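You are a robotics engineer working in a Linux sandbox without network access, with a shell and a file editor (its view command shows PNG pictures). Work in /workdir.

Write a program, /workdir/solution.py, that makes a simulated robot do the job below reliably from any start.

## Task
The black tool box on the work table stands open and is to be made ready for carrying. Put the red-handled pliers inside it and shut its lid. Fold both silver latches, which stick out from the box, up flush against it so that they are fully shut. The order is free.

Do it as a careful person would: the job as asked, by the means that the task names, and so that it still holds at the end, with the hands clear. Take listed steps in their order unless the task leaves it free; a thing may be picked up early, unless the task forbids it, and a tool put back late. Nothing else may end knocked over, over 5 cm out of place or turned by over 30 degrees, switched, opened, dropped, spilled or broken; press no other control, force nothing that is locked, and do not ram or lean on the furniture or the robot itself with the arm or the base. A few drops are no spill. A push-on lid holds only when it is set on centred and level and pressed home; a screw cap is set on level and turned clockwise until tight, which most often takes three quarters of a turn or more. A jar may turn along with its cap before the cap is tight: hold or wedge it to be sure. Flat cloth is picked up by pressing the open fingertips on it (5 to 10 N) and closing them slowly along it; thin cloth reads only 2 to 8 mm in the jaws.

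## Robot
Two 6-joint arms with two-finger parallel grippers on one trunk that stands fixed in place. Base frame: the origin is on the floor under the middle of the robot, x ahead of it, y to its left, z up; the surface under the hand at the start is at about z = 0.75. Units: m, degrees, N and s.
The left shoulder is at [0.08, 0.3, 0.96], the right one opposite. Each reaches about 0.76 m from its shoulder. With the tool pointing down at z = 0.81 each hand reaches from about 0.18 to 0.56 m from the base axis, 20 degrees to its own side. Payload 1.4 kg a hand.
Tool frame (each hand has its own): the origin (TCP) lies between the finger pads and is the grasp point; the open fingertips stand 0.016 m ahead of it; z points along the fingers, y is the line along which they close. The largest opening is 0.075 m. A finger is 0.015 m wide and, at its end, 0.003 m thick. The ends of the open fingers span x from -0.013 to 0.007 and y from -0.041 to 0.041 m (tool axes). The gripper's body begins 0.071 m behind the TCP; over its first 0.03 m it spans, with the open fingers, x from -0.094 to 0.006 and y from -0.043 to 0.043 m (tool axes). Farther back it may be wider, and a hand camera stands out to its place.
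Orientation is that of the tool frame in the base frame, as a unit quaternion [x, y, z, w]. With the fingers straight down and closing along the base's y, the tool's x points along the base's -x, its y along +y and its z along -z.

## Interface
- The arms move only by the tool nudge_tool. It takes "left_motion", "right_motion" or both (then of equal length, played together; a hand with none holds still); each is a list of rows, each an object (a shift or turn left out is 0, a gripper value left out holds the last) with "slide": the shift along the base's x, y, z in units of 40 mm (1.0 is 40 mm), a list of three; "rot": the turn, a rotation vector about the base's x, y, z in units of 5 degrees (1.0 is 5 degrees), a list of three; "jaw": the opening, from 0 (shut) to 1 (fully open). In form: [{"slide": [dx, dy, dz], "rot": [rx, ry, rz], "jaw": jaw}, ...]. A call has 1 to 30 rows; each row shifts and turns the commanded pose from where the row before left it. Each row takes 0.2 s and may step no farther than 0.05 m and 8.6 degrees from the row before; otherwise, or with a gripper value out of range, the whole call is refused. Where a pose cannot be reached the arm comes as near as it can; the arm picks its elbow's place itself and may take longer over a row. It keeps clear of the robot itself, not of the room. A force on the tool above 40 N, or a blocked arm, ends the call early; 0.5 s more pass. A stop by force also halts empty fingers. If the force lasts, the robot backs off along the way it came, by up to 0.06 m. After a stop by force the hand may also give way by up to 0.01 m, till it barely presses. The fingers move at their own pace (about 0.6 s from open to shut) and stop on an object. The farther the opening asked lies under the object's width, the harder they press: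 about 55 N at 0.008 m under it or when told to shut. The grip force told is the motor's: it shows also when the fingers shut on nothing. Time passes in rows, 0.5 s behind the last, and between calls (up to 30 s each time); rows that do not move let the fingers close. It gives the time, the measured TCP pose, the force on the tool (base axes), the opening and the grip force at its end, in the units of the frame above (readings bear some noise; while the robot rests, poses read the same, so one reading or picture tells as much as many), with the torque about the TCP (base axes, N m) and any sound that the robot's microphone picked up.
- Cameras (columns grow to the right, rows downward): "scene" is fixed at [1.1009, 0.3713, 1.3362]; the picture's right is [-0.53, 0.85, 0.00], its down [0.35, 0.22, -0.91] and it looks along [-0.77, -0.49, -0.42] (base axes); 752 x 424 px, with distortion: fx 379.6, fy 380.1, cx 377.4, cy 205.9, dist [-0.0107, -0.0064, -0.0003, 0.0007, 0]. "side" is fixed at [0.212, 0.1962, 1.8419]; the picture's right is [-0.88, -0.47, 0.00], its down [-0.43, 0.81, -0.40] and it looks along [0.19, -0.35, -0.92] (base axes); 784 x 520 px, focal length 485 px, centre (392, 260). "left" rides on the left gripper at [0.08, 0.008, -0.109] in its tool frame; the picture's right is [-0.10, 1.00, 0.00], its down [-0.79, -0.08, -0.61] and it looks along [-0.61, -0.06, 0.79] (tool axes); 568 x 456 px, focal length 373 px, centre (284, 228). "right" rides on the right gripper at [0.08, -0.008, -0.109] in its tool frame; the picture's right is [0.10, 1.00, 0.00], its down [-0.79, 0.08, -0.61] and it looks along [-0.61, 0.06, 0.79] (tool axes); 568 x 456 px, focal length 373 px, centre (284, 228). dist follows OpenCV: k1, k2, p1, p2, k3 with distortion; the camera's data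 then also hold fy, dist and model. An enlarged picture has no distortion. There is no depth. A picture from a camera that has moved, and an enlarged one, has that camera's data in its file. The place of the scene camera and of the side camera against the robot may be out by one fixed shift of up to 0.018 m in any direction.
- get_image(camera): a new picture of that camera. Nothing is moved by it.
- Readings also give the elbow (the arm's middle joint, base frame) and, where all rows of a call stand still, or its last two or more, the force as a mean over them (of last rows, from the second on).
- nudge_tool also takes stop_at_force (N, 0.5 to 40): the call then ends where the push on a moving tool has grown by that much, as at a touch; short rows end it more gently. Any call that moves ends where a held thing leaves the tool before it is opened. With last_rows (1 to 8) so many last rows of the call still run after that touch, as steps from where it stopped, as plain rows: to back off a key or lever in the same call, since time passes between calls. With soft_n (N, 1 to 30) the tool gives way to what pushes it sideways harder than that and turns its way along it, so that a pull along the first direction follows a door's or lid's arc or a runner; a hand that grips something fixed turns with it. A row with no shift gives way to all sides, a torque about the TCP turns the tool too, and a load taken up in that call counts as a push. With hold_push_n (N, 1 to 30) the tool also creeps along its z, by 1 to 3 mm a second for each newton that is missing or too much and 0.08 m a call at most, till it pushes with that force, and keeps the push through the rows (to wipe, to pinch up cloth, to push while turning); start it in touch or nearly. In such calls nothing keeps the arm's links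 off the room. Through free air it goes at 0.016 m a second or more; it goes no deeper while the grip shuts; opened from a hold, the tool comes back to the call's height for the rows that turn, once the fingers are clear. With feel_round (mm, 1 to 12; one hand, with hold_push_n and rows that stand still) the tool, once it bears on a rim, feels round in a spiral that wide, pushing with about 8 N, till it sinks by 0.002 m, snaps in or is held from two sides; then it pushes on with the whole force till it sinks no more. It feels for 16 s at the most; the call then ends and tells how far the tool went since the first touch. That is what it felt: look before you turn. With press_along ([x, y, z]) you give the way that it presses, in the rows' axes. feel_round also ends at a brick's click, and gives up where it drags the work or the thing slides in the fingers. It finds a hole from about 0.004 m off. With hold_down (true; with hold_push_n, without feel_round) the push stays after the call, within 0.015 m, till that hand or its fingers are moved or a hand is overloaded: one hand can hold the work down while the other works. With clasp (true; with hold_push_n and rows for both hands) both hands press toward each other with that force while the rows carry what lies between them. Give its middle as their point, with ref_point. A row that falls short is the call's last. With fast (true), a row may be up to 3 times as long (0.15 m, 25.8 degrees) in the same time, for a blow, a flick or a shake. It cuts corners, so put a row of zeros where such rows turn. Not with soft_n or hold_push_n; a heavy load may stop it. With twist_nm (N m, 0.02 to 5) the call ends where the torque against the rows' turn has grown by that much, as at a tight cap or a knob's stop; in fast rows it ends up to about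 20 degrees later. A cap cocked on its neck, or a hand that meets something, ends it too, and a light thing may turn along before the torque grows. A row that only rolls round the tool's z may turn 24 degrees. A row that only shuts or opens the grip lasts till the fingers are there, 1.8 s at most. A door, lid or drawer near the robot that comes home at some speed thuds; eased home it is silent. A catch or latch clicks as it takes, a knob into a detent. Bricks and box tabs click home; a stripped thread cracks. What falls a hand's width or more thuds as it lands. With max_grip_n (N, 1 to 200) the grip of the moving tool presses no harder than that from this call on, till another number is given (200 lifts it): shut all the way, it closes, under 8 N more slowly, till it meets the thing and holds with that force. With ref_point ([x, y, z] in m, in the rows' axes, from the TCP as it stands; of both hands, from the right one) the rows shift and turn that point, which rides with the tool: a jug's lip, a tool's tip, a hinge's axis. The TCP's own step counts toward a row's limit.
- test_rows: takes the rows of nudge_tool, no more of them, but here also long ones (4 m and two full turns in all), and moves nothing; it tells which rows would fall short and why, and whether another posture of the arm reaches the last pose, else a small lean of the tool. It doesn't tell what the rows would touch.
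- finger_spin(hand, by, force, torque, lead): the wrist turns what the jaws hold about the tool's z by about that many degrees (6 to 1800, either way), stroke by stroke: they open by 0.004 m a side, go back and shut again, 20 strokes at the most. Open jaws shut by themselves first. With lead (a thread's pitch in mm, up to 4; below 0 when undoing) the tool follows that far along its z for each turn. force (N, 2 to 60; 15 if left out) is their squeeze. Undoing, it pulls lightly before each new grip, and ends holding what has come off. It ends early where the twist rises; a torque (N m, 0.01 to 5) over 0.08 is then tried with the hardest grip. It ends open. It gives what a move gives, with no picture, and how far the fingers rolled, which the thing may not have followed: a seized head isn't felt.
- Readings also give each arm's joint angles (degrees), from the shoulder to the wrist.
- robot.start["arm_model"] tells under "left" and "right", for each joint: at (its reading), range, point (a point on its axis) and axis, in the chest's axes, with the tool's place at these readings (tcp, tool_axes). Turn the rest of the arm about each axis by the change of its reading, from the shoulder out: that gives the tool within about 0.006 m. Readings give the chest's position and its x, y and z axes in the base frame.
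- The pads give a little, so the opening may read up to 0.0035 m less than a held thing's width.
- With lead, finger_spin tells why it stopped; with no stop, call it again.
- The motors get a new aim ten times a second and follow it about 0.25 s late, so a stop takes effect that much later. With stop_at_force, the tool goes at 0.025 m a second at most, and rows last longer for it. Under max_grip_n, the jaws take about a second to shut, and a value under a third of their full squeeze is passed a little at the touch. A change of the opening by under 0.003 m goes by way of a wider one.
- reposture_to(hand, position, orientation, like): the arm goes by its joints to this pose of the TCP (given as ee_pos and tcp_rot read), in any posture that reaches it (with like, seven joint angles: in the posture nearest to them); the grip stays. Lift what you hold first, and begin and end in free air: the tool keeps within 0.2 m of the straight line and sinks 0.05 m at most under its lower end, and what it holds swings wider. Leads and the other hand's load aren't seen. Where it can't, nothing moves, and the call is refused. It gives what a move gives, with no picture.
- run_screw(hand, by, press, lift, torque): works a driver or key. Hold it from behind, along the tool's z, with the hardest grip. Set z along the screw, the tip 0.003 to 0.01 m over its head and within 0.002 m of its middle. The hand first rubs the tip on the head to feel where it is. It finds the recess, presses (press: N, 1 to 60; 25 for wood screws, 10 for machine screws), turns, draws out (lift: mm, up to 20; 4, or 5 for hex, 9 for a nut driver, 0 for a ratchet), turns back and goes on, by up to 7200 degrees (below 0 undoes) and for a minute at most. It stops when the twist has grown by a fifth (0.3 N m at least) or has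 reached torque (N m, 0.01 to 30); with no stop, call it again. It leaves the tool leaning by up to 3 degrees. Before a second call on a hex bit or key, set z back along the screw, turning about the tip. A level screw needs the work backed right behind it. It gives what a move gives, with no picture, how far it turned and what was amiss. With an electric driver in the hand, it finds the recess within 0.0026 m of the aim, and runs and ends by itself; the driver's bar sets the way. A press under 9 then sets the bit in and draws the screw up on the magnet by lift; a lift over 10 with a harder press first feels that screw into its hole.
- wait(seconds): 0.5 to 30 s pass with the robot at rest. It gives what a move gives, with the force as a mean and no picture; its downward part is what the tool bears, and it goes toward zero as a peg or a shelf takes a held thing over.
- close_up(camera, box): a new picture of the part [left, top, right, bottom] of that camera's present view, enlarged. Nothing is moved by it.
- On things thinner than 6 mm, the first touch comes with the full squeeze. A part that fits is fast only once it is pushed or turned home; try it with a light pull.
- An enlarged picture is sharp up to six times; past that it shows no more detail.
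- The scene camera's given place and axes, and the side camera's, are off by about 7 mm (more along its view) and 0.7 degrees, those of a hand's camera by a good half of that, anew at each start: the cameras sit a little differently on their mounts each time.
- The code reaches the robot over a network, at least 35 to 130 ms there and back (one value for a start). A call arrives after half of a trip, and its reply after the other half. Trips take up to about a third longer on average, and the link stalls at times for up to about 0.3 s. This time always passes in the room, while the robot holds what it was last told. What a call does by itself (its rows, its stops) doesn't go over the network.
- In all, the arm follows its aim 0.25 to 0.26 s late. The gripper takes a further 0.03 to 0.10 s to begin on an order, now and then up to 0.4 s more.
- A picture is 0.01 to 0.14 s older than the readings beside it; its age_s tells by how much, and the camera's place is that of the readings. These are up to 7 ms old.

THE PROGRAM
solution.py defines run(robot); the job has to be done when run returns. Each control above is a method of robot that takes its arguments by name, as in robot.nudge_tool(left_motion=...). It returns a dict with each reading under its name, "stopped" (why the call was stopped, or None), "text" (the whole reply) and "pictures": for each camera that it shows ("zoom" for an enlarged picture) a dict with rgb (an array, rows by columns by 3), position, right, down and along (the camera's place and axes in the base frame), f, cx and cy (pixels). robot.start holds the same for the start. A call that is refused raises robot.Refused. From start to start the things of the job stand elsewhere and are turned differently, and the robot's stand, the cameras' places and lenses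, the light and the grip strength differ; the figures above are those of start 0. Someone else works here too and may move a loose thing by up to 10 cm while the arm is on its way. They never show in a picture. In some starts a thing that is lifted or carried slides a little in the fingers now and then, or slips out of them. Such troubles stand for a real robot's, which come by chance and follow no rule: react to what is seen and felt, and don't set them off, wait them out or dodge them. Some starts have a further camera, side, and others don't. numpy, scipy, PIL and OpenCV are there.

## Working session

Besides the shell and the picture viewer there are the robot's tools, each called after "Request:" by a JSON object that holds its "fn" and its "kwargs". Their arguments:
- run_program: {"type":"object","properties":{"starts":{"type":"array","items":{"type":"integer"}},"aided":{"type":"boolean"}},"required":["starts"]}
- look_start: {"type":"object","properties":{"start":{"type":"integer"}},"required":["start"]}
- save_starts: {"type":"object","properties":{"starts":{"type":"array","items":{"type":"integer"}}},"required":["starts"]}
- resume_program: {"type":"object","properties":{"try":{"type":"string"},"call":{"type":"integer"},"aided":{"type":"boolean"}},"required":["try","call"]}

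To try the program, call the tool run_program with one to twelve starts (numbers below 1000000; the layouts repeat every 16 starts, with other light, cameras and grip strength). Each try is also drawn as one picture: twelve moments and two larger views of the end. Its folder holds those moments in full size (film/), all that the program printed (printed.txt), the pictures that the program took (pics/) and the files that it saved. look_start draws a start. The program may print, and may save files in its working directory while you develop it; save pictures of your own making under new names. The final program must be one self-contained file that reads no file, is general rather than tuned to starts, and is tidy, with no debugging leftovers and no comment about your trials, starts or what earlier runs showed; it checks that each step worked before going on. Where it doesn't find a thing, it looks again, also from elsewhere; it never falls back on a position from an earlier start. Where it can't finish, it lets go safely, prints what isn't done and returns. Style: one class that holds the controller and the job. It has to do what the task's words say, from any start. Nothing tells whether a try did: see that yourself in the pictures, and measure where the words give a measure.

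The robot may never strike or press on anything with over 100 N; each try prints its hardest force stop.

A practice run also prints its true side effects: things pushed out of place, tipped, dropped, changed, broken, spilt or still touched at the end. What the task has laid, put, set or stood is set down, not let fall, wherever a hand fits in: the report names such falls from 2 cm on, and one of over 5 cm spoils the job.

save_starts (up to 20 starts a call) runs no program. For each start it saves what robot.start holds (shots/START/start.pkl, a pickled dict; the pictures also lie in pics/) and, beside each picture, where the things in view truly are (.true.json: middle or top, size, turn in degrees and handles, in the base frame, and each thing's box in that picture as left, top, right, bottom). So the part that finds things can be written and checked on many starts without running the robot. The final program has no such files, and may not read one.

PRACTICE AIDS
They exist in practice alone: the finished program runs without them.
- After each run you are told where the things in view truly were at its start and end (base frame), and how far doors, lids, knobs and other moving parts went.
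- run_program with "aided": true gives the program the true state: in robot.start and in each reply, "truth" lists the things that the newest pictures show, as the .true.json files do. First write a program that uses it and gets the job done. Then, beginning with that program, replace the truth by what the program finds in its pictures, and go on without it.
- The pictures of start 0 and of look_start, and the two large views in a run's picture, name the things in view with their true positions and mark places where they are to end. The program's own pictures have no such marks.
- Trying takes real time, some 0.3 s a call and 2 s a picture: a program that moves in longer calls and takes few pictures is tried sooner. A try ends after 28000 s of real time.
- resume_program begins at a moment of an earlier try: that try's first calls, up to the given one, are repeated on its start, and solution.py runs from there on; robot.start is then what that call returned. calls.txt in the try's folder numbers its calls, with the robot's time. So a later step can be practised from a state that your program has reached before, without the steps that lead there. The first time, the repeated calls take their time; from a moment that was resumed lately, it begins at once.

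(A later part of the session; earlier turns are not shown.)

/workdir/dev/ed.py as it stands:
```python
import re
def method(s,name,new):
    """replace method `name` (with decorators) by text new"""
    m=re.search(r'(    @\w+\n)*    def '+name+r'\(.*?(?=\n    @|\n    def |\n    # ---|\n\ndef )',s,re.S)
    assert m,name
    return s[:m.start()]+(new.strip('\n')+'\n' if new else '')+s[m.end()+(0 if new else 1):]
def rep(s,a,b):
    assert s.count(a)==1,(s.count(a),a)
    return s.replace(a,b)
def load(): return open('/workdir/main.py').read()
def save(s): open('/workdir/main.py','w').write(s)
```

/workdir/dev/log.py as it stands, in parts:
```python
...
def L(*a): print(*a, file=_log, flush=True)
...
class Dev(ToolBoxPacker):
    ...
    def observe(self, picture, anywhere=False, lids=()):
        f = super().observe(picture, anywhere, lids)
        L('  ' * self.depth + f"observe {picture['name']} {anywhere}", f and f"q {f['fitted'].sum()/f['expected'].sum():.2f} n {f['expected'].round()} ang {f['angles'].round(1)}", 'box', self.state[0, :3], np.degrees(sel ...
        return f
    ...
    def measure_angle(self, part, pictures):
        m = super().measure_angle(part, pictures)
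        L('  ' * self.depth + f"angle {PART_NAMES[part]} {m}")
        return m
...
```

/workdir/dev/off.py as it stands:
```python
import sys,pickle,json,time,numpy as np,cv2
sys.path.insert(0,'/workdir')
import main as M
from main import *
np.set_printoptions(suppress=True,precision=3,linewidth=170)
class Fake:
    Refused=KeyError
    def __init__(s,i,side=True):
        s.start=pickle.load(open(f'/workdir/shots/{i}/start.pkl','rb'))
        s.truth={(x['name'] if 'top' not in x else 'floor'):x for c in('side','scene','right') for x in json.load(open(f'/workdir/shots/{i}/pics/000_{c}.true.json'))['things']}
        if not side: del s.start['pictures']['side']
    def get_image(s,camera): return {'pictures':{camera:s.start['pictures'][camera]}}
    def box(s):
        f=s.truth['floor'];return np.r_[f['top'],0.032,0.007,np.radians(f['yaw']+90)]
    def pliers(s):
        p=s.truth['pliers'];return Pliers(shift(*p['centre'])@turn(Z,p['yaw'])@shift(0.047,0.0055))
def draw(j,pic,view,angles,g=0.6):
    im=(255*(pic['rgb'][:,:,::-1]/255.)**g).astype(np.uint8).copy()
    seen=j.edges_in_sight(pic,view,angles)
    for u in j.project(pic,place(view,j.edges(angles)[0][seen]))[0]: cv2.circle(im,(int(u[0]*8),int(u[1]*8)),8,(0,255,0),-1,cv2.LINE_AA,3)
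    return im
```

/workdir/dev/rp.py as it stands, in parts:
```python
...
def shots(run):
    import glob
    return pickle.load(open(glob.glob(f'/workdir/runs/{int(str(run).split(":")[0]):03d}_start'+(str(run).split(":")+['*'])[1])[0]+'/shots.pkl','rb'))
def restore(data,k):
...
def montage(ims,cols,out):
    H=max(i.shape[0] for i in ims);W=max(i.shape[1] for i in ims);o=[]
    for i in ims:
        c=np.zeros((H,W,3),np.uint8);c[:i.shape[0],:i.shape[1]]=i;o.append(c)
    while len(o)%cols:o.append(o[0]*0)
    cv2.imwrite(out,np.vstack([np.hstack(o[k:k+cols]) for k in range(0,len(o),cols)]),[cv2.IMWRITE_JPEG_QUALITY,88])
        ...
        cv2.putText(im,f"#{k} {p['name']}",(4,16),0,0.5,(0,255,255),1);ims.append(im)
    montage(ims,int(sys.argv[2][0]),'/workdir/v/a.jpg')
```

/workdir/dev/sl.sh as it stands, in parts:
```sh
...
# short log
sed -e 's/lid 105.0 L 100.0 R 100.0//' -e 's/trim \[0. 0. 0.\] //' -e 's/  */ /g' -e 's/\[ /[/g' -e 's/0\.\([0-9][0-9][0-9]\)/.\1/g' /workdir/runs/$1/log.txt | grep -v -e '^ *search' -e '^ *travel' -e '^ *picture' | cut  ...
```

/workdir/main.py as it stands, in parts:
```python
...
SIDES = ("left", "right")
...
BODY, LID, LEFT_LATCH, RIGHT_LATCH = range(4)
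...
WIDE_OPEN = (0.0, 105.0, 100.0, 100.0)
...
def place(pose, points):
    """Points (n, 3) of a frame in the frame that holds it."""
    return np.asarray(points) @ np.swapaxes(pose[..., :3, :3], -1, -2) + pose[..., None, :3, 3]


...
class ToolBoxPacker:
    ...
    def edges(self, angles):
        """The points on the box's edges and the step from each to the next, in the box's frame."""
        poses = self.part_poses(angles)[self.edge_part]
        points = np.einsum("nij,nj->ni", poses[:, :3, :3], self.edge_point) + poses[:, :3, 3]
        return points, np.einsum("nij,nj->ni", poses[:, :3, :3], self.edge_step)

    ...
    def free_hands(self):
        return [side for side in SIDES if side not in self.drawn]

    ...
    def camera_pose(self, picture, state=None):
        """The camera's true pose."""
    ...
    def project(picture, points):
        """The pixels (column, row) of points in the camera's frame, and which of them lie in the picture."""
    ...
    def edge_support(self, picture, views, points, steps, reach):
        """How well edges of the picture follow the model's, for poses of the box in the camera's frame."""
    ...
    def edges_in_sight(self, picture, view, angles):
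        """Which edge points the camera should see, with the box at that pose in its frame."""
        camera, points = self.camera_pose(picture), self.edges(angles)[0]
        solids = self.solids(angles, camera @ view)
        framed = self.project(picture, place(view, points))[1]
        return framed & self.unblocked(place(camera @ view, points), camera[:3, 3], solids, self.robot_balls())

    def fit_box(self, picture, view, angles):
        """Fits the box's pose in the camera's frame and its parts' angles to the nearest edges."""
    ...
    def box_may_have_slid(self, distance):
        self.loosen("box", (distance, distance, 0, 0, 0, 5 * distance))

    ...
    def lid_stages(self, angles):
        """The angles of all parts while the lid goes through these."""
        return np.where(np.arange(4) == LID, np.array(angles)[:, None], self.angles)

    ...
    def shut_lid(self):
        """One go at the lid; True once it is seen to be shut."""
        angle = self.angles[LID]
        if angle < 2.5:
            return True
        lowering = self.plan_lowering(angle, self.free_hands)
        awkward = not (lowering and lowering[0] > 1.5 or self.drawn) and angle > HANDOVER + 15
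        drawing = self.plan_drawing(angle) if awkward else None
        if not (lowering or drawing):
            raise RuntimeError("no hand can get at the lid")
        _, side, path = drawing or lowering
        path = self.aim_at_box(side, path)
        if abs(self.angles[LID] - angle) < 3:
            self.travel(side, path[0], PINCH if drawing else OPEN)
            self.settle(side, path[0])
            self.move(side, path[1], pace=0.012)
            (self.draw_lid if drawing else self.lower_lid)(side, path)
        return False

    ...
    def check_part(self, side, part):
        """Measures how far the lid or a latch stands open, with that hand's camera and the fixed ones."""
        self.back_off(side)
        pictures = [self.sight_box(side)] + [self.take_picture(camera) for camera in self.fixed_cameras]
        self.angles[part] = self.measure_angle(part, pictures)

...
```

```bash
cd /workdir && sed -n '/def given_pose/,/def half_pattern/p' main.py
```

```text
    def given_pose(picture):
        pose = shift(*picture["position"])
        axes = np.transpose([picture["right"], picture["down"], picture["along"]])
        pose[:3, :3] = Rotation.from_matrix(axes).as_matrix()
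        return pose

    def take_picture(self, camera):
        picture = dict(self.robot.get_image(camera=camera)["pictures"][camera])
        picture.update(name=camera, given=self.given_pose(picture))
        if camera in SIDES:
            picture["joints"] = self.read_joints(camera)
        picture["light"] = cv2.GaussianBlur(np.log(picture["rgb"].astype(np.float32).mean(2) + 12), (0, 0), 0.7)
        return picture

    def camera_pose(self, picture, state=None):
        """The camera's true pose."""
        state, name, pose = self.state if state is None else state, picture["name"], picture["given"]
        if name in SIDES:
            joints, mount = picture["joints"], self.lens_mounts[name]
            bend = inv(self.forward(name, joints)) @ self.forward(name, joints + state[ROWS[name + " arm"]])
            pose = shift(*self.shoulder_error(name, state)) @ pose @ inv(mount) @ bend @ mount
        return pose @ to_pose(state[ROWS[name]])

    @staticmethod
    def project(picture, points):
        """The pixels (column, row) of points in the camera's frame, and which of them lie in the picture."""
        depth = np.maximum(points[..., Z], 1e-3)
        x, y = np.clip(points[..., X] / depth, -1.6, 1.6), np.clip(points[..., Y] / depth, -1.6, 1.6)
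        if "dist" in picture:
            k1, k2, p1, p2, k3 = picture["dist"]
            r = x * x + y * y
            gain = 1 + r * (k1 + r * (k2 + r * k3))
            x, y = x * gain + 2 * p1 * x * y + p2 * (r + 2 * x * x), y * gain + p1 * (r + 2 * y * y) + 2 * p2 * x * y
        u, v = picture["f"] * x + picture["cx"] - 0.5, picture.get("fy", picture["f"]) * y + picture["cy"] - 0.5
        height, width = picture["rgb"].shape[:2]
        return np.stack([u, v], -1), (depth > 0.03) & (u > 3) & (u < width - 4) & (v > 3) & (v < height - 4)

    @staticmethod
    def unblocked(points, eye, solids=((), (), ()), balls=None):
        """Which points (n, 3) can be seen from the eye, past the solids and the balls."""
        free = np.ones(len(points), bool)
        for frame, half, name in zip(*solids):
            if name == "table":
                continue
            start = (points - frame[:3, 3]) @ frame[:3, :3]
            way = (eye - frame[:3, 3]) @ frame[:3, :3] - start + 1e-12
            a, b = (0.0003 - half - start) / way, (half - 0.0003 - start) / way
            enter, leave = np.minimum(a, b).max(1), np.maximum(a, b).min(1)
            free &= (leave < np.maximum(enter, 0.004 / norm(way, axis=1))) | (enter > 1)
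        if balls is not None:
            centres, radii = balls[0] - eye, balls[1] + 0.004
            far = norm(centres, axis=1) > radii + 0.02
            centres, radii = centres[far], radii[far]
            distance = norm(points - eye, axis=1)[:, None]
            along = np.clip((points - eye) @ centres.T / distance, 0, distance)
            nearest = (centres**2).sum(1) - 2 * along * ((points - eye) @ centres.T / distance) + along**2
            free &= (nearest > radii**2).all(1)
        return free

    def robot_balls(self):
        centres, radii = zip(*(self.arm_balls(side) for side in SIDES))
        return np.vstack(centres), np.concatenate(radii)

    def viewpoint(self, side, points, groups, near=None, from_above=False):
        """A tool pose from which the hand's camera sees most of the points, from many of their groups.

        It is sought around the joint angles near, else all over the space in front of the arm.
        """
        if near is None:
            inward = -1 if side == "left" else 1
            joints = np.radians(self.rng.uniform((-45, -25, 45, 20, -35, -70), (45, 45, 125, 85, 35, 70), (1500, 6)))
            joints[:, 0] += np.radians(15) * inward
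            effort = 0.03 * norm(joints - self.joints(side), axis=1)
        else:
            joints = near + np.radians(self.rng.normal(size=(1500, 6)) * self.rng.uniform(3, 25, (1500, 1)))
            effort = 0.35 * norm(joints - near, axis=1)
        lens, mount = self.lenses[side], self.lens_mounts[side]
        cameras = self.forward(side, joints) @ mount
        fingers = FINGER_BALLS + (0, self.jaw[side] / 2, 0, 0)
        hand = np.vstack([fingers, fingers * (1, -1, 1, 1), HAND_BALLS])
        hand = place(inv(mount), hand[:, :3]), hand[:, 3]
        local = place(inv(cameras), points)
        framed = self.project(lens, local * (1.1, 1.1, 1))[1] & (norm(local, axis=-1) < 0.65)
        if from_above:
            rays = cameras[:, :3, 3] - points.mean(0)
            effort += 0.8 * (1 - rays[:, Z] / norm(rays, axis=1)) + 0.5 * norm(rays, axis=1)
        promise = framed.mean(1) * (self.joint_room(side, joints) > 6)
        order = np.argsort(effort - promise)[:400]
        order = order[promise[order] > 0]
        gaps = self.clearance(side, joints[order], OPEN, self.solids(floor=CLUTTER), load=self.load[side])
        order, solids, merits = order[gaps > 0.04], self.solids(), []
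        for i in order[:120]:
            seen = framed[i] & self.unblocked(points, cameras[i, :3, 3], solids)
            seen &= self.unblocked(local[i], np.zeros(3), balls=hand)
            merits.append(np.sqrt(np.bincount(groups, seen)).sum())
        if not merits or max(merits) == 0:
            raise RuntimeError(f"{side} hand: no place to look from")
        return self.forward(side, joints[order[np.argmax(np.array(merits) / max(merits) - effort[order[:120]])]])

    # ------------------------------------------------------------------ finding the box

    @staticmethod
    def edge_maps(picture, reach):
        """For each of 12 directions, how surely a straight edge runs that way within reach pixels."""
        if ("edges", reach) not in picture:
            down, right = np.gradient(cv2.GaussianBlur(picture["light"], (0, 0), 0.8))
            maps = []
            for angle in np.arange(12) * np.pi / 12:
                cos, sin = np.cos(angle), np.sin(angle)
                a, b = np.meshgrid(np.arange(-7, 8), np.arange(-7, 8))
                line = np.exp(-((a * cos + b * sin) / 6) ** 2 - ((b * cos - a * sin) / 0.8) ** 2).astype(np.float32)
                across = abs(cv2.filter2D(np.float32(down * cos - right * sin), -1, line / line.sum()))
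                along = cv2.filter2D(np.float32(abs(right * cos + down * sin)), -1, line / line.sum())
                edge = np.clip(across / 0.02, 0, 1) * np.clip(1.5 - 3 * along / (across + 1e-4), 0, 1)
                edge = cv2.dilate(edge, np.ones((reach, reach), np.uint8))
                maps.append(cv2.GaussianBlur(edge, (0, 0), 0.4 * reach + 0.4))
            picture["edges", reach] = np.array(maps)
        return picture["edges", reach]

    def edge_support(self, picture, views, points, steps, reach):
        """How well edges of the picture follow the model's, for poses of the box in the camera's frame."""
        maps = self.edge_maps(picture, reach)
        pixels, framed = self.project(picture, place(views, points))
        way = self.project(picture, place(views, points + steps))[0] - pixels
        direction = np.rint(np.arctan2(way[..., 1], way[..., 0]) * 12 / np.pi).astype(int) % 12
        u, v = np.moveaxis(np.rint(pixels * framed[..., None]).astype(int), -1, 0)
        weight = np.minimum(norm(way, axis=-1), 8) * framed
        return ((maps[direction, v, u] - 0.3) * weight).sum(-1)

    def edges_in_sight(self, picture, view, angles):
        """Which edge points the camera should see, with the box at that pose in its frame."""
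        camera, points = self.camera_pose(picture), self.edges(angles)[0]
        solids = self.solids(angles, camera @ view)
        framed = self.project(picture, place(view, points))[1]
        return framed & self.unblocked(place(camera @ view, points), camera[:3, 3], solids, self.robot_balls())

    def fit_box(self, picture, view, angles):
        """Fits the box's pose in the camera's frame and its parts' angles to the nearest edges."""
        along = np.arange(-4.0, 5.0)
        damping = np.diag([4e4] * 3 + [1e3] * 3 + [1e2 if 0 < angles[LID] < WIDE_OPEN[LID] else 1e12] + [1e2] * 2)
        for radius in (6, 5, 4, 3, 2, 2):
            seen = self.edges_in_sight(picture, view, angles)
            points, steps = (values[seen] for values in self.edges(angles))
            pixels = self.project(picture, place(view, points))[0]
            tangent = self.project(picture, place(view, points + steps))[0] - pixels
            length = norm(tangent, axis=1) + 1e-9
            tangent /= length[:, None]
            normal = tangent[:, ::-1] * (1, -1)
            across = np.arange(-radius - 1, radius + 1.1, 0.5)
            probes = (pixels[:, None, None] + across[:, None, None] * normal[:, None, None]
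                      + along[:, None] * tangent[:, None, None])
            rows_and_columns = [probes[..., 1], probes[..., 0]]
            profile = map_coordinates(picture["light"], rows_and_columns, order=1, mode="nearest").mean(2)
            slope = abs(profile[:, 2:] - profile[:, :-2])
            peak = slope[:, 1:-1] * (slope[:, 1:-1] >= np.maximum(slope[:, 2:], slope[:, :-2]))
            strength, across = np.clip(peak / 0.07, 0, 1) * (peak > 0.018), across[2:-2]
            nearest = np.argmax(strength * np.exp(-(across / radius) ** 2), 1)
            targets = pixels + across[nearest, None] * normal
            strength, length = strength[np.arange(len(nearest)), nearest], np.minimum(length, 8)

            def misfit(change):
                swung = self.edges(angles + np.r_[0, np.degrees(change[6:])])[0][seen]
                return ((self.project(picture, place(view @ to_pose(change[:6]), swung))[0] - targets) * normal).sum(1)

            change = np.zeros(9)
            error = misfit(change)
            slopes = np.transpose([misfit(step) - error for step in 1e-5 * np.eye(9)]) / 1e-5
            for _ in range(3):
                weight = strength * length / 8 / (1 + ((error + slopes @ change) / (0.3 * radius + 0.3)) ** 2)
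                information = slopes.T @ (slopes * weight[:, None])
                change = -np.linalg.solve(information + damping, slopes.T @ (weight * error))
            view = view @ to_pose(change[:6])
            angles = np.clip(angles + np.r_[0, np.degrees(change[6:])], 0, WIDE_OPEN)
        fitting = (abs(error + slopes @ change) < 1.2) * np.minimum(2 * strength, 1) * length
        fitted, expected = (np.bincount(self.edge_part[seen], values, 4) for values in (fitting, length))
        return {"view": view, "angles": angles, "information": information[:6, :6], "fitted": fitted,
                "expected": expected, "support": fitted.sum() - 0.5 * expected.sum()}

    def guesses_nearby(self, picture, angles):
        """The likeliest poses of the box in the camera's frame, within the estimate's uncertainty."""
        view, slopes = self.predict(picture, self.state)
        spread = slopes @ self.covariance @ slopes.T + np.diag([0.002] * 3 + [0.003] * 3) ** 2
        seen = self.edges_in_sight(picture, view, angles)
        points, steps = (values[seen] for values in self.edges(angles))
        changes = np.zeros((1, 6))
        for scale, reach, kept in ((1.3, 9, 30), (0.5, 7, 12), (0.2, 3, 3)):
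            scatter = scale * self.rng.multivariate_normal(np.zeros(6), spread, 2400)
            changes = np.vstack([changes, scatter + np.resize(changes, scatter.shape)])
            support = self.edge_support(picture, view @ to_pose(changes), points, steps, reach)
            changes = changes[np.argsort(-support)[:kept]]
        return [view, *(view @ to_pose(changes))]

    def guesses_anywhere(self, picture, angles):
        """The likeliest poses of the box in the camera's frame, from all over the table."""
        poses = grid(np.arange(0.3, 0.82, 0.016), np.arange(-0.55, 0.55, 0.016), np.arange(-110, 111, 5))
        x, y, yaw = (column[:, 0] for column in poses)
        views = inv(self.camera_pose(picture)) @ shift(x, y, self.state[0, Z]) @ turn(Z, yaw)
        middles = np.array([(a, b, 0.02) for a in (-0.05, 0.05) for b in (-0.15, -0.05, 0.05, 0.15)])
        middles = np.vstack([middles, place(self.part_pose(LID, angles[LID]), middles + (0, 0, RIM + 0.01))])
        pixels, framed = self.project(picture, place(views, middles))
        u, v = np.moveaxis(np.rint(pixels * framed[..., None]).astype(int), -1, 0)
        dark = picture["light"] < np.log(110)
        plausible = np.flatnonzero(((dark[v, u] & framed).sum(1) >= 0.75 * framed.sum(1)) & (framed.mean(1) > 0.4))
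        points, steps = self.edges(angles)
        support = np.zeros(len(plausible))
        for first in range(0, len(plausible), 3000):
            batch = plausible[first:first + 3000]
            support[first:first + 3000] = self.edge_support(picture, views[batch], points[::7], steps[::7], 9)
        chosen = []
        for i in plausible[np.argsort(-support)[:1500]]:
            apart = (np.hypot(x[i] - x[j], y[i] - y[j]) > 0.03 or abs(yaw[i] - yaw[j]) > 8 for j in chosen)
            if len(chosen) < 40 and all(apart):
                chosen.append(i)
        guesses = []
        for view in views[chosen]:
            seen = self.edges_in_sight(picture, view, angles)
            for scale, reach in ((1.0, 7), (0.4, 3)):
                near = view @ to_pose(scale * self.rng.normal(size=(300, 6)) * (0.01, 0.01, 0.008, 0.025, 0.025, 0.04))
                support = self.edge_support(picture, near, points[seen][::2], steps[seen][::2], reach)
                view = near[np.argmax(support)]
            guesses.append((support.max(), view))
        return [view for _, view in sorted(guesses, key=lambda guess: -guess[0])[:5]]

    def first_covariance(self):
        """The state's uncertainty at the outset, where an arm's joint errors turn the tool but hardly shift it."""
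        box = np.r_[1.0, 1.0, 0.015, np.radians([2.0, 2.0, 180.0])]
        hand_camera = np.r_[0.002, 0.002, 0.003, np.radians([0.4] * 3)]
        fixed_camera = np.r_[0.01, 0.01, 0.013, np.radians([0.6] * 3)]
        causes = np.diag(np.ravel([box, JOINT_ERRORS, JOINT_ERRORS, hand_camera, hand_camera,
                                   fixed_camera, fixed_camera, np.full(6, 0.005)]))
        for k, side in enumerate(SIDES):
            joints, arm, shoulder = self.read_joints(side), 6 * ROWS[side + " arm"], 6 * ROWS["shoulders"] + 3 * k
            shifts = (self.forward(side, joints + np.diag(JOINT_ERRORS)) - self.forward(side, joints))[:, :3, 3]
            causes[shoulder:shoulder + 3, arm:arm + 6] = -shifts.T
        return causes @ causes.T

    def predict(self, picture, state):
        """The box's pose in the camera's frame, and how it changes with the state."""
        def view(values):
            return inv(self.camera_pose(picture, values)) @ self.box_from(values[0])

        expected = view(state)
        changes = 1e-5 * np.eye(state.size).reshape(-1, *state.shape)
        return expected, np.transpose([to_vector(inv(expected) @ view(state + change)) for change in changes]) / 1e-5

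    def loosen(self, row, spread):
        """Adds uncertainty to six values of the state."""
        index = 6 * ROWS[row] + np.arange(6)
        self.covariance[index, index] += np.square(spread)

    def box_may_have_slid(self, distance):
        self.loosen("box", (distance, distance, 0, 0, 0, 5 * distance))

    def fuse(self, picture, fit, limit=np.inf):
        """Takes a fit into the estimate by an iterated Kalman step; False if it is too far off for that."""
        noise = inv(fit["information"] / 6 + np.eye(6)) + np.diag([0.001] * 3 + [0.002] * 3) ** 2
        state = self.state
        for _ in range(3):
            view, slopes = self.predict(picture, state)
            surprise = to_vector(inv(view) @ fit["view"]) + slopes @ (state - self.state).ravel()
            spread = slopes @ self.covariance @ slopes.T + noise
            gain = self.covariance @ slopes.T @ inv(spread)
            state = self.state + (gain @ surprise).reshape(state.shape)
        if surprise @ np.linalg.solve(spread, surprise) > limit:
            return False
        self.state, self.covariance = state, self.covariance - gain @ spread @ gain.T
        return True

    def observe(self, picture, anywhere=False, lids=()):
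        """Fits the box to a picture and, if it fits well, brings the estimate up to date.

        lids are other angles to which the lid may have gone. A hand's camera that shows the box far from
        where it should be is believed only when a further look bears it out.
        """
        name = picture["name"]
        if name in SIDES:
            way = norm(picture["joints"] - self.last_look[name])
            self.loosen(name + " arm", np.radians(np.full(6, 0.1 + 0.2 * np.sqrt(way))))
            self.last_look[name] = picture["joints"]
        guesses = self.guesses_anywhere if anywhere else self.guesses_nearby
        fits = [self.fit_box(picture, view, angles)
                for angles in self.lid_stages(list({self.angles[LID], *lids})) for view in guesses(picture, angles)]
        fit = max(fits, key=lambda fit: fit["support"], default=None)
        needed = 0.72 if anywhere else 0.6
        if not fit or fit["expected"].sum() < 500 or fit["fitted"].sum() < needed * fit["expected"].sum():
            return None
        if anywhere:
            box = self.camera_pose(picture) @ fit["view"]
            self.state[0, [0, 1, 5]] = box[X, 3], box[Y, 3], np.arctan2(box[Y, X], box[X, X])
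            self.box_may_have_slid(0.1)
        if not self.fuse(picture, fit, limit=30):
            if name in SIDES:
                self.loosen(name + " arm", JOINT_ERRORS / 2)
                return None
            self.box_may_have_slid(0.05)
            self.fuse(picture, fit)
        self.box_found = True
        if lids or fit["fitted"][LID] > max(150, 0.6 * fit["expected"][LID]):
            self.angles[LID] = round(fit["angles"][LID], 1)
        return fit

    def measure_angle(self, part, pictures):
        """The angle at which the lid or a latch fits the pictures best."""
        candidates = np.arange(0, WIDE_OPEN[part] + 1, 2.5)
        support = np.zeros(len(candidates))
        for picture in pictures:
            view = inv(self.camera_pose(picture)) @ self.box
            for i, angle in enumerate(candidates):
                angles = np.where(np.arange(4) == part, angle, self.angles)
                seen = self.edges_in_sight(picture, view, angles) & (self.edge_part == part)
                points, steps = (values[seen] for values in self.edges(angles))
                support[i] += self.edge_support(picture, view, points, steps, 5 if part == LID else 3)
        return candidates[np.argmax(support)]

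    def find_box(self, lid_moved=False):
        """Looks for the box with the fixed cameras, and with the hands' if these do not show it."""
        pictures = [self.take_picture(camera) for camera in self.fixed_cameras]
        lids = (0.0, WIDE_OPEN[LID], self.measure_angle(LID, pictures)) if lid_moved else ()
        if not (self.box_found and any([self.observe(picture, lids=lids) for picture in pictures])):
            lids = (0.0, WIDE_OPEN[LID]) if self.box_found else ()
            first = next((picture for picture in pictures if self.observe(picture, True, lids)), None)
            if first is None:
                self.scout_for_box(lids)
            for picture in pictures:
                if picture is not first:
                    self.observe(picture)
        if lid_moved:
            self.angles[LID] = self.measure_angle(LID, pictures)

    def scout_for_box(self, lids):
        """Looks over the table with the hands' cameras."""
        for heading in (0, -25, 25):
            for side in self.free_hands:
                inward = (heading - 30) * (1 if side == "left" else -1)
                self.travel(side, shift(*self.shoulder[side]) @ turn(Z, inward) @ shift(0.24, 0, 0.13) @ leaning(0, 25))
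                found = self.observe(self.take_picture(side), True, lids)
                self.park(side)
                if found:
                    return
        raise RuntimeError("the tool box was not found")

    def sight_box(self, side, before=None):
        """Looks at the box with a hand's camera, if possible from a posture like that of the pose before."""
        for attempt in range(4):
            near = self.inverse(side, before)[0] if before is not None and attempt < 2 else None
            self.travel(side, self.viewpoint(side, place(self.box, self.edges(self.angles)[0]), self.edge_number, near))
            picture = self.take_picture(side)
            if self.observe(picture):
                return picture
            self.box_may_have_slid(0.005)
            self.find_box()
        raise RuntimeError(f"the {side} hand's camera does not find the box")

    # ------------------------------------------------------------------ finding the pliers

    @staticmethod
    def half_pattern(x, y):
```

```bash
cd /workdir/dev && export OMP_NUM_THREADS=1 OPENBLAS_NUM_THREADS=1 && cat > t43.py <<'E'
from rp import *
np.set_printoptions(suppress=True, precision=1, linewidth=200)
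d=shots('33:297');ims=[]
j,p,t=restore(d,33);j.angles[LID]=0;j.observe(p)
view=inv(j.camera_pose(p))@j.box
for a in (0,2.5,5,10,15,17.5,20,30,60,105):
    angles=np.array([0,a,100,100.]);seen=j.edges_in_sight(p,view,angles)&(j.edge_part==LID)
    pts,st=(v[seen] for v in j.edges(angles));f=j.fit_box(p,view,angles)
    print(a,seen.sum(),[round(float(j.edge_support(p,view,pts,st,r))) for r in (1,3,5)],'fit',f['angles'],f['fitted'],f['expected'],round(f['support']))
for a in (0,17.5):
    im=draw(j,p,view,np.array([0,a,100,100.]));u=j.project(p,place(view,[(0,0,.1)]))[0][0].astype(int)
    ims.append(cv2.resize(im[u[1]-110:u[1]+90,u[0]-130:u[0]+130],None,fx=3,fy=3,interpolation=cv2.INTER_CUBIC))
montage(ims,2,'/workdir/v/a.jpg')
E
python t43.py
```

```text
0 143 [153, 197, 231] fit [  0.    0.  100.   99.7] [701.4 599.6  39.2  38.1] [780.2 644.3  39.2  38.1] 627
2.5 138 [48, 165, 213] fit [  0.    0.  100.   99.7] [700.7 599.4  39.1  38.1] [784.6 644.1  39.1  38.1] 624
5 143 [-33, 59, 135] fit [  0.    0.1 100.  100. ] [679.3 592.5  39.   37.9] [783.  642.3  39.   37.9] 598
10 134 [-86, 2, 89] fit [  0.   14.6 100.  100. ] [743.7 293.3  38.6  37.7] [835.5 452.7  38.6  37.7] 431
15 122 [152, 177, 184] fit [  0.   14.7 100.  100. ] [936.9 296.8  38.2  37.4] [1043.5  464.8   38.2   37.4] 517
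17.5 169 [122, 212, 247] fit [  0.   14.7 100.  100. ] [936.9 314.6  38.2  37.3] [1043.4  464.8   38.2   37.3] 535
20 171 [-2, 51, 124] fit [  0.   22.9 100.  100. ] [925.  275.5  36.4  37.1] [1044.6  684.7   37.9   37.1] 372
30 186 [63, 102, 118] fit [  0.   30.1 100.  100. ] [922.4 365.2  36.5  37.1] [1045.   797.9   37.9   37.1] 402
60 180 [-63, 0, 37] fit [  0.   30.1 100.  100. ] [924.6 362.5  36.5  37.1] [1045.2  798.1   37.9   37.1] 402
105 178 [-109, -2, 51] fit [  0.  105.   95.1  95.6] [706.3 254.6  34.2  32.4] [1043.9  821.7   34.2   34.4] 60
```

View /workdir/v/a.jpg

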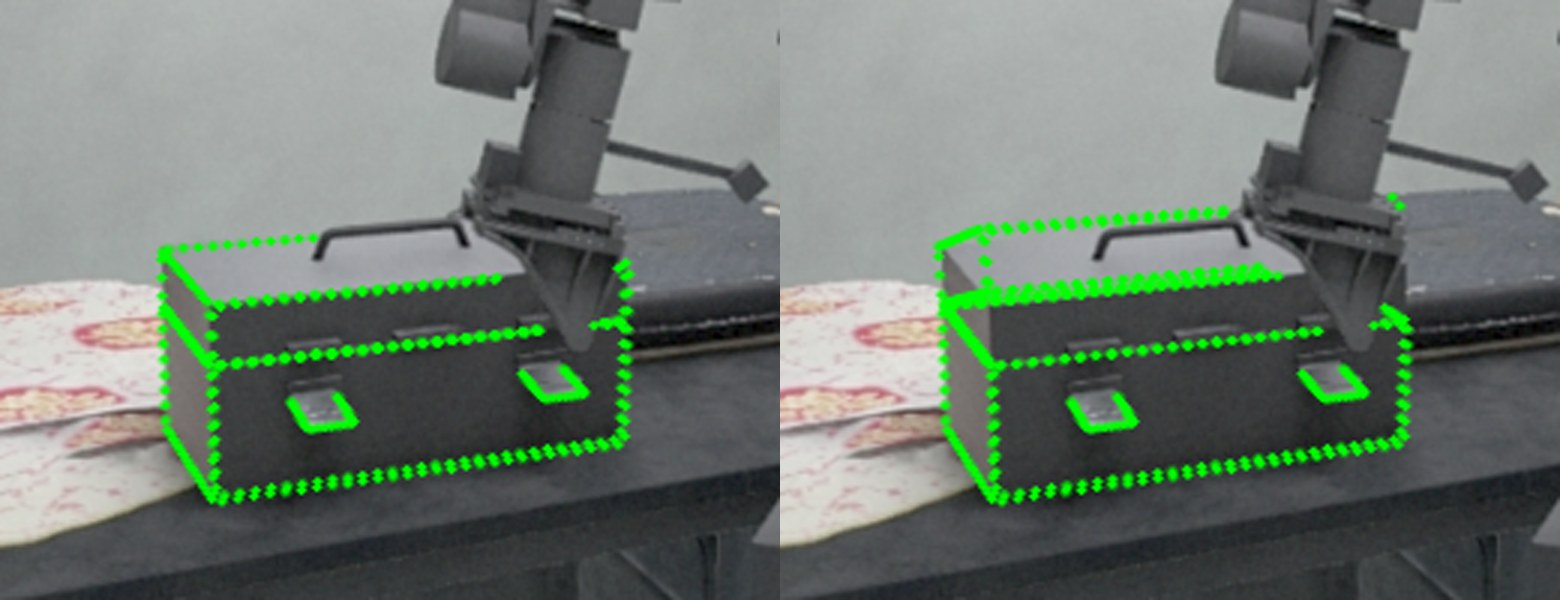

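```bash
cd /workdir/dev && export OMP_NUM_THREADS=1 OPENBLAS_NUM_THREADS=1 && cat > t44.py <<'E'
import glob,re,os
from rp import *
np.set_printoptions(suppress=True, precision=1, linewidth=200)
out=[]
runs=sorted(r for r in glob.glob('/workdir/runs/0*') if int(r.split('/')[-1][:3])>=26 and os.path.exists(r+'/shots.pkl') and '031_' not in r)
for r in runs[int(sys.argv[1])::2]:
    d=pickle.load(open(r+'/shots.pkl','rb'));seen=set()
    for k in range(len(d[1])):
        cam,_,_,keep,t=pickle.loads(d[1][k])
        if not keep['box_found'] or 'tool box lid' not in t: continue
        true=t['tool box lid']['now'];key=(cam,round(true/20),keep['angles'][2]<50,keep['angles'][3]<50)
        if key in seen or (cam in SIDES and true>100): continue
        seen.add(key)
        try: j,p,t=restore(d,k)
        except Exception as e: break
        j.angles[LID]=true
        if not j.observe(p): continue
        j.angles[LID]=true
        m=j.measure_angle(LID,[p]);view=inv(j.camera_pose(p))@j.box
        F=[j.fit_box(p,view,a) for a in j.lid_stages([0,105,m])]
        out.append((r[-12:],k,cam,true,m,[(f['angles'][LID],f['support'],f['expected'].sum(),f['fitted'][LID],f['expected'][LID]) for f in F]))
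pickle.dump(out,open(f'/tmp/o{sys.argv[1]}.pkl','wb'))
E
(timeout 570 python t44.py 0 & timeout 570 python t44.py 1; wait); ls -l /tmp/o?.pkl
```

```text
ls: cannot access '/tmp/o?.pkl': No such file or directory
```

```bash
cd /workdir/dev && export OMP_NUM_THREADS=1 OPENBLAS_NUM_THREADS=1 && ls -d ../runs/0{26,27,28,29,30,32,33}_* | wc -l && sed -i 's/^pickle.dump(out/    pickle.dump(out/' t44.py && (nohup python t44.py 0 >/tmp/l0 2>&1 & nohup python t44.py 1 >/tmp/l1 2>&1 &) ; cd /workdir; f(){ sed 's/box \[[^]]*\] pl/pl/; s/trim \[[^]]*\]//; s/  */ /g; s/lid 105.0 L 100.0 R 100.0//' | cut -c1-230; }; grep -n "" runs/033_start282/log.txt | grep -B5 -A3 "left the tool; the commanded pose is now the measured one .*|" | grep -v "!!" | f; grep -n "picture #" runs/033_start282/log.txt | tr -d ' ' | tr '\n' ' ' | cut -c1-800
```

```text
70
75: spot left score 0.95 shown 0.95 at [ 0.307 -0.11 0.765] -103.1 spread 0 raised 0.012
76: spot left score 0.95 shown 1.00 at [ 0.304 -0.121 0.753] -103.2 spread 2 raised 0.000
77: l t86.1 n4 tip [-0.099 -0.308 0.01 ] err [-3. -0. 21.] [-0. 0.7 -0. ] F [0.2, 0.0, 7.6] T [0.1, 0.27, 0.0] w 0.0493 |  pl [0.295, -0.11, 0.758] -103.0 tilt 1
78: plan_lifting ['left']
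79: search (2.44, 'left', [[-61.0, 57.0, 65.0, 53.0, 5.0, 42.0], [-61.0, 41.0, 51.0, 74.0, 5.0, 42.0]])
80: l t91.8 n21 tip [-0.102 -0.305 0.095] err [ 0. 1. -111.] [ 5.1 2.9 -0.1] F [-0.6, 0.6, 0.3] T [0.04, 0.01, -0.03] w 0.0 stopped in row 13 (left hand): the held thing left the tool; the commanded pose is now the measured one | 
83:draw_back []
--
149: spot left score 0.96 shown 0.95 at [ 0.298 -0.103 0.761] -103.2 spread 0 raised 0.006
150: spot left score 0.97 shown 0.99 at [ 0.297 -0.108 0.755] -103.2 spread 1 raised 0.000
151: l t149.3 n4 tip [-0.11 -0.305 0.004] err [-2. 1. 15.] [ 0. 0.5 -0.1] F [0.5, 0.0, 6.8] T [0.06, 0.13, -0.04] w 0.0496 |  pl [0.287, -0.104, 0.758] -103.0 tilt 1
152: plan_lifting ['left']
153: search (2.44, 'left', [[-62.0, 57.0, 67.0, 53.0, 3.0, 41.0], [-62.0, 40.0, 54.0, 74.0, 3.0, 41.0]])
154: l t155.1 n21 tip [-0.111 -0.303 0.115] err [ 1. 1. -89.] [ 4.4 2.5 -0.1] F [-1.4, -0.5, 1.2] T [0.03, 0.0, -0.04] w 0.0 stopped in row 15 (left hand): the held thing left the tool; the commanded pose is now the measured one |
157:draw_back []
--
217: spot left score 0.96 shown 0.95 at [ 0.289 -0.1 0.763] -101.9 spread 0 raised 0.005
218: spot left score 0.96 shown 0.98 at [ 0.288 -0.105 0.758] -102.0 spread 1 raised 0.000
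219: l t209.4 n4 tip [-0.115 -0.302 0.002] err [-2. -2. 14.] [-0.5 0.2 -0.2] F [-1.3, 1.1, 5.5] T [0.01, 0.02, -0.08] w 0.0496 |  pl [0.284, -0.099, 0.758] -102.0 tilt 1
220: plan_lifting ['left']
221: search (2.44, 'left', [[-62.0, 56.0, 69.0, 52.0, 3.0, 40.0], [-62.0, 39.0, 55.0, 74.0, 3.0, 40.0]])
222: l t214.6 n21 tip [-0.12 -0.3 0.073] err [ -2. 1. -125.] [ 5.8 3.2 -0.1] F [-1.1, 2.6, 1.7] T [0.04, 0.0, 0.01] w 0.0 stopped in row 12 (left hand): the held thing left the tool; the commanded pose is now the measured one |  p
225:draw_back []
8:picture#0scene 12:picture#1scene 16:picture#2right 22:picture#3right 43:picture#4left 48:picture#5left 61:picture#6left 74:picture#7left 93:picture#8scene 102:picture#9right 113:picture#10left 118:picture#11left 131:picture#12left 148:picture#13left 165:picture#14scene 174:picture#15right 185:picture#16left 190:picture#17left 203:picture#18left 216:picture#19left 235:picture#20scene 244:picture#21right 255:picture#22left 260:picture#23left 273:picture#24left 286:picture#25left 295:picture#26scene 300:picture#27left 337:picture#28right 346:picture#29right 359:picture#30scene 369:picture#31right 371:picture#32scene 382:picture#33left 399:picture#34left 401:picture#35scene 409:picture#36left 427:picture#37left 429:picture#38scene 
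```

```bash
cd /workdir/dev && export OMP_NUM_THREADS=1 && python rp.py 33:282 4 7 13 19 25 && python -c "
import cv2;a=cv2.imread('../v/a.jpg');cv2.imwrite('../v/a.jpg',cv2.resize(a,None,fx=.7,fy=.7,interpolation=cv2.INTER_AREA))"; cd ..; sed -n 287,294p runs/033_start282/log.txt | sed 's/box \[[^]]*\] pl/pl/; s/trim \[[^]]*\]//; s/  */ /g; s/lid 105.0 L 100.0 R 100.0//' | cut -c1-200; cat runs/033_start282/printed.txt | head; ls runs/033_start282; for r in runs/0{26,27,28,29,30,32,33}_*; do n=$(grep -c "left the tool" $r/printed.txt); [ $n -gt 0 ] && echo -n "$(basename $r):$n "; done
```

```text
 spot left score 0.96 shown 0.95 at [ 0.283 -0.094 0.762] -101.3 spread 0 raised 0.004
 spot left score 0.95 shown 0.97 at [ 0.282 -0.098 0.758] -101.3 spread 0 raised 0.000
 l t267.1 n4 tip [-0.124 -0.302 0.001] err [-4. -1. 13.] [0. 0.6 0. ] F [-2.1, 3.6, 4.4] T [-0.02, 0.12, 0.02] w 0.0493 |  pl [0.279, -0.092, 0.758] -101.0 tilt 1
 plan_lifting ['left']
 search (2.44, 'left', [[-63.0, 56.0, 69.0, 53.0, 2.0, 39.0], [-63.0, 38.0, 57.0, 74.0, 2.0, 39.0]])
 l t274.3 n21 tip [-0.126 -0.297 0.184] err [ -1. 2. -13.] [ 1.7 1.1 -0. ] F [4.2, -6.9, -1.2] T [-0.01, 0.09, -0.03] w 0.0493 |  pl [0.277, -0.09, 0.939] -102.0 tilt 8
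 set_down ['left']
 find_box []
Trying again: left hand: stopped in row 13 (left hand): the held thing left the tool; the commanded pose is now the measured one.
Trying again: left hand: stopped in row 15 (left hand): the held thing left the tool; the commanded pose is now the measured one.
Trying again: left hand: stopped in row 12 (left hand): the held thing left the tool; the commanded pose is now the measured one.
Done: the pliers are in the box, and its lid and both latches are shut.
t 449.1 cpu 165
calls.txt
film
film.png
log.txt
pics
printed.txt
shots.pkl
solution.py
026_start233:1 027_start242:1 028_start244:1 030_start267:1 032_start267:1 033_start282:3 033_start297:1 
```

View /workdir/v/a.jpg

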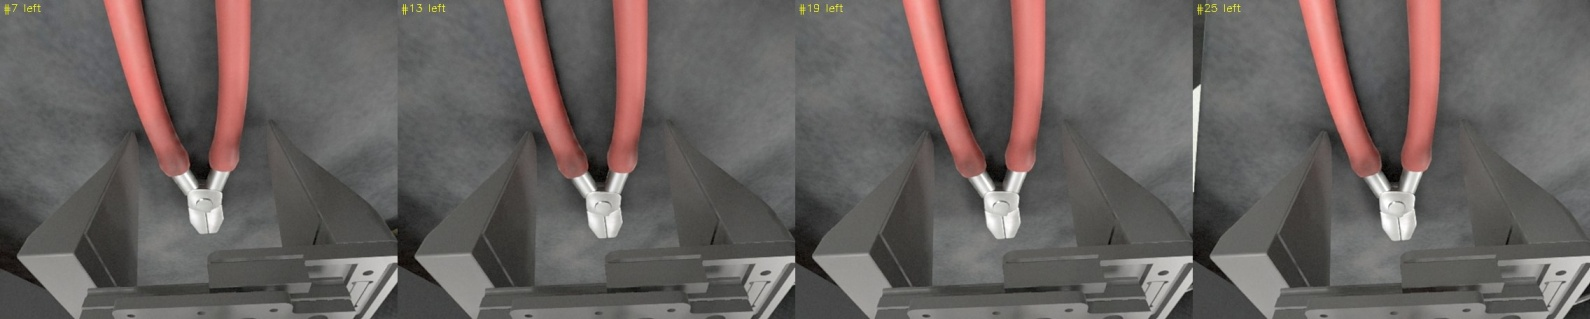

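```bash
for i in $(seq 56); do pgrep -f t44.py >/dev/null || break; sleep 10; done; pgrep -f t44.py; cat /tmp/l0 /tmp/l1; cd /workdir/dev; cat > t45.py <<'E'
import pickle,numpy as np
o=sum((pickle.load(open(f'/tmp/o{i}.pkl','rb')) for i in (0,1)),[])
print(len(o))
for cam in ('scene','side','left','right'):
    for lo,hi in ((-1,1),(1,100),(100,106)):
        r=[x for x in o if x[2]==cam and lo<=x[3]<hi]
        if not r: continue
        old=[x for x in r if abs(x[4]-x[3])>(2 if hi!=100 else 4)]
        pick=lambda x,b:max(enumerate(x[5]),key=lambda e:e[1][1]-b*(e[0]==2)*e[1][2])[1][0]
        print(cam,lo,hi,len(r),'old bad',len(old),'new bad',[sum(abs(pick(x,b)-x[3])>2.4 for x in r) for b in (0,0.01,0.02,0.04)])
        for x in r:
            if x in old or abs(pick(x,0.01)-x[3])>2.4: print('   ',x[:5],np.round(x[5]).astype(int).tolist())
E
python t45.py | cut -c1-190
```

```text
12091
12092
501
scene -1 1 142 old bad 3 new bad [np.int64(0), np.int64(0), np.int64(0), np.int64(0)]
    ('026_start236', 14, 'scene', -0.0, np.float64(2.5)) [[0, 204, 511, 330, 354], [105, -258, 1498, 329, 1167], [2, 197, 497, 322, 352]]
    ('032_start272', 14, 'scene', -0.0, np.float64(2.5)) [[0, 465, 1237, 590, 631], [105, -95, 2255, 435, 1005], [0, 467, 1237, 584, 631]]
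    ('032_start272', 21, 'scene', -0.0, np.float64(2.5)) [[0, 421, 1220, 590, 630], [105, -93, 2234, 426, 1006], [0, 420, 1221, 590, 630]]
scene 1 100 7 old bad 0 new bad [np.int64(0), np.int64(0), np.int64(0), np.int64(0)]
scene 100 106 49 old bad 1 new bad [np.int64(0), np.int64(0), np.int64(0), np.int64(0)]
    ('026_start233', 1, 'scene', 105.0, np.float64(102.5)) [[0, 386, 1706, 771, 1146], [105, 965, 2695, 1141, 1314], [105, 1000, 2718, 1149, 1340]]
side -1 1 87 old bad 18 new bad [np.int64(2), np.int64(2), np.int64(2), np.int64(0)]
    ('027_start226', 31, 'side', -0.0, np.float64(2.5)) [[0, 326, 1683, 878, 1329], [105, -163, 3809, 1048, 1891], [1, 338, 1684, 892, 1329]]
    ('027_start226', 38, 'side', -0.0, np.float64(2.5)) [[0, 301, 1651, 870, 1329], [105, -230, 3777, 1028, 1893], [1, 291, 1651, 861, 1329]]
    ('027_start226', 49, 'side', -0.0, np.float64(2.5)) [[0, 253, 1615, 827, 1331], [105, -104, 3760, 1026, 1908], [0, 559, 2230, 1042, 1545]]
    ('030_start255', 15, 'side', -0.0, np.float64(2.5)) [[0, 229, 1339, 719, 1058], [105, 39, 3160, 864, 1631], [0, 296, 1340, 789, 1058]]
    ('030_start255', 22, 'side', -0.0, np.float64(2.5)) [[0, 250, 1115, 689, 922], [105, -79, 2960, 867, 1632], [0, 254, 1115, 694, 923]]
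    ('030_start255', 26, 'side', -0.0, np.float64(2.5)) [[0, 335, 1272, 766, 1063], [105, -35, 3115, 779, 1648], [0, 455, 1694, 860, 1248]]
    ('030_start260', 13, 'side', -0.0, np.float64(5.0)) [[0, 286, 1442, 884, 1309], [105, -114, 3969, 1193, 1954], [0, 284, 1442, 876, 1309]]
    ('030_start260', 24, 'side', -0.0, np.float64(5.0)) [[0, 284, 1372, 916, 1311], [105, -191, 3880, 1171, 1955], [0, 236, 1373, 865, 1312]]
    ('030_start268', 18, 'side', -0.0, np.float64(5.0)) [[0, 373, 1432, 882, 1220], [105, 83, 3550, 1184, 1813], [1, 399, 1434, 903, 1220]]
    ('030_start268', 25, 'side', -0.0, np.float64(5.0)) [[0, 375, 1397, 903, 1220], [105, 6, 3525, 1118, 1819], [0, 264, 1209, 790, 1127]]
    ('030_start268', 29, 'side', -0.0, np.float64(5.0)) [[0, 315, 1370, 852, 1222], [105, 62, 3496, 1162, 1823], [0, 464, 1475, 960, 1233]]
    ('027_start237', 13, 'side', -0.0, np.float64(2.5)) [[0, 407, 1365, 855, 1079], [105, -96, 3178, 911, 1633], [1, 394, 1365, 843, 1080]]
    ('027_start237', 20, 'side', -0.0, np.float64(2.5)) [[0, 460, 1330, 907, 1080], [105, 24, 3150, 1000, 1638], [0, 342, 1339, 804, 1087]]
    ('027_start237', 24, 'side', -0.0, np.float64(2.5)) [[0, 461, 1300, 919, 1081], [105, 130, 3157, 956, 1662], [0, 682, 1807, 1077, 1262]]
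    ('027_start241', 13, 'side', -0.0, np.float64(2.5)) [[0, 448, 1859, 997, 1462], [105, -402, 4527, 1103, 2180], [3, 408, 1734, 1004, 1463]]
    ('027_start241', 24, 'side', -0.0, np.float64(5.0)) [[0, 384, 1647, 1033, 1463], [105, -386, 4258, 1074, 2133], [0, -119, 1427, 520, 1351]]
    ('028_start274', 26, 'side', -0.0, np.float64(2.5)) [[0, 385, 2311, 1092, 1574], [105, -360, 3349, 736, 1628], [9, 469, 2327, 1088, 1578]]
    ('028_start274', 33, 'side', -0.0, np.float64(2.5)) [[0, 264, 2292, 1006, 1577], [105, -348, 3320, 748, 1628], [8, 322, 1919, 903, 1371]]
side 1 100 2 old bad 0 new bad [np.int64(0), np.int64(0), np.int64(0), np.int64(0)]
side 100 106 30 old bad 0 new bad [np.int64(0), np.int64(0), np.int64(0), np.int64(0)]
left -1 1 112 old bad 0 new bad [np.int64(0), np.int64(0), np.int64(0), np.int64(0)]
right -1 1 66 old bad 0 new bad [np.int64(0), np.int64(0), np.int64(0), np.int64(0)]
right 1 100 6 old bad 0 new bad [np.int64(0), np.int64(0), np.int64(0), np.int64(0)]
```

```bash
cd /workdir/dev && export OMP_NUM_THREADS=1 OPENBLAS_NUM_THREADS=1 && cat > e32.py <<'E'
from ed import *
s=load()
s=rep(s,'''    def measure_angle(self, part, pictures):
        """The angle at which the lid or a latch fits the pictures best."""
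''','''    def scan_angles(self, part, pictures):
        """The angle at which the edges of the lid or a latch meet most edges of the pictures."""
''')
s=rep(s,'''    def find_box(self, lid_moved=False):''','''    def measure_lid(self, pictures):
        """The lid's angle, by fits of the whole box: shut or wide open, unless an angle between fits clearly better."""
        angles, merits, ends = [], [], np.array([0.0, WIDE_OPEN[LID]])
        for stage in self.lid_stages([self.angles[LID], *ends, self.scan_angles(LID, pictures)]):
            fits = [self.fit_box(picture, inv(self.camera_pose(picture)) @ self.box, stage) for picture in pictures]
            angle = max(fits, key=lambda fit: fit["fitted"][LID])["angles"][LID]
            near = ends[abs(ends - angle) < 2.5]
            angles.append(near[0] if near.size else angle)
            merits.append(sum(fit["support"] - (0 if near.size else 0.04) * fit["expected"].sum() for fit in fits))
        return angles[np.argmax(merits)]

    def find_box(self, lid_moved=False):''')
s=rep(s,"lids = (0.0, WIDE_OPEN[LID], self.measure_angle(LID, pictures)) if lid_moved else ()","lids = (0.0, WIDE_OPEN[LID], self.scan_angles(LID, pictures)) if lid_moved else ()")
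s=rep(s,"self.angles[LID] = self.measure_angle(LID, pictures)","self.angles[LID] = self.measure_lid(pictures)")
s=rep(s,"self.angles[part] = self.measure_angle(part, pictures)","self.angles[part] = self.measure_lid(pictures) if part == LID else self.scan_angles(part, pictures)")
s=rep(s,'''            if self.observe(picture):
                return picture
            self.box_may_have_slid(0.005)
''','''            if self.observe(picture, lids=() if attempt < 2 else (0.0, WIDE_OPEN[LID])):
                return picture
            self.box_may_have_slid(0.005)
''')
s=rep(s,'''        if not (lowering or drawing):
            raise RuntimeError("no hand can get at the lid")
''','''        if not (lowering or drawing):
            self.check_part(self.free_hands[0], LID)
            if abs(self.angles[LID] - angle) < 3:
                raise RuntimeError("no hand can get at the lid")
            return False
''')
save(s)
l=open('log.py').read()
l=l.replace('''    def measure_angle(self, part, pictures):
        m = super().measure_angle(part, pictures)
''','''    def measure_lid(self, pictures):
        m = super().measure_lid(pictures)
        L('  ' * self.depth + f"lidangle {m}")
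        return m
    def scan_angles(self, part, pictures):
        m = super().scan_angles(part, pictures)
''')
open('log.py','w').write(l)
E
pkill -f t44.py; python e32.py && awk 'length>120' ../main.py; cat > t46.py <<'E'
from rp import *
for run,ks in (('33:297',(24,26,28,33)),('28:274',(26,33)),('30:268',(18,25)),('32:272',(14,21))):
    d=shots(run)
    for k in ks:
        j,p,t=restore(d,k);j.take_picture=lambda c:p;j.fixed_cameras=[p['name']];b=j.angles[LID];j.travel=None
        try: j.find_box(lid_moved=True)
        except TypeError: print('scout')
        print(run,k,p['name'],t['tool box lid']['now'],b,j.angles[LID],flush=True)
d=shots('33:297')
for k in (25,27,29,31):
    j,p,t=restore(d,k);b=j.angles[LID];f=j.observe(p,lids=(0.,105.));print(k,b,f and f['angles'],j.measure_lid([p]))
E
python t46.py
```

```text
33:297 24 scene -0.0 0.0 0.0
33:297 26 scene -0.0 17.5 0.0
33:297 28 scene -0.0 14.6 0.0
33:297 33 scene -0.0 14.8 0.0
28:274 26 side -0.0 0.0 0.0
28:274 33 side -0.0 0.0 0.0
30:268 18 side -0.0 0.0 0.0
30:268 25 side -0.0 0.0 0.0
32:272 14 scene -0.0 0.0 0.0
32:272 21 scene -0.0 0.0 0.0
25 17.5 [  0.      0.     99.224 100.   ] 0.0
27 14.6 [ 0.     0.    98.075 98.255] 0.0
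29 14.7 [ 0.     0.    99.483 98.867] 0.0
31 14.8 [  0.      0.     99.951 100.   ] 0.0
```

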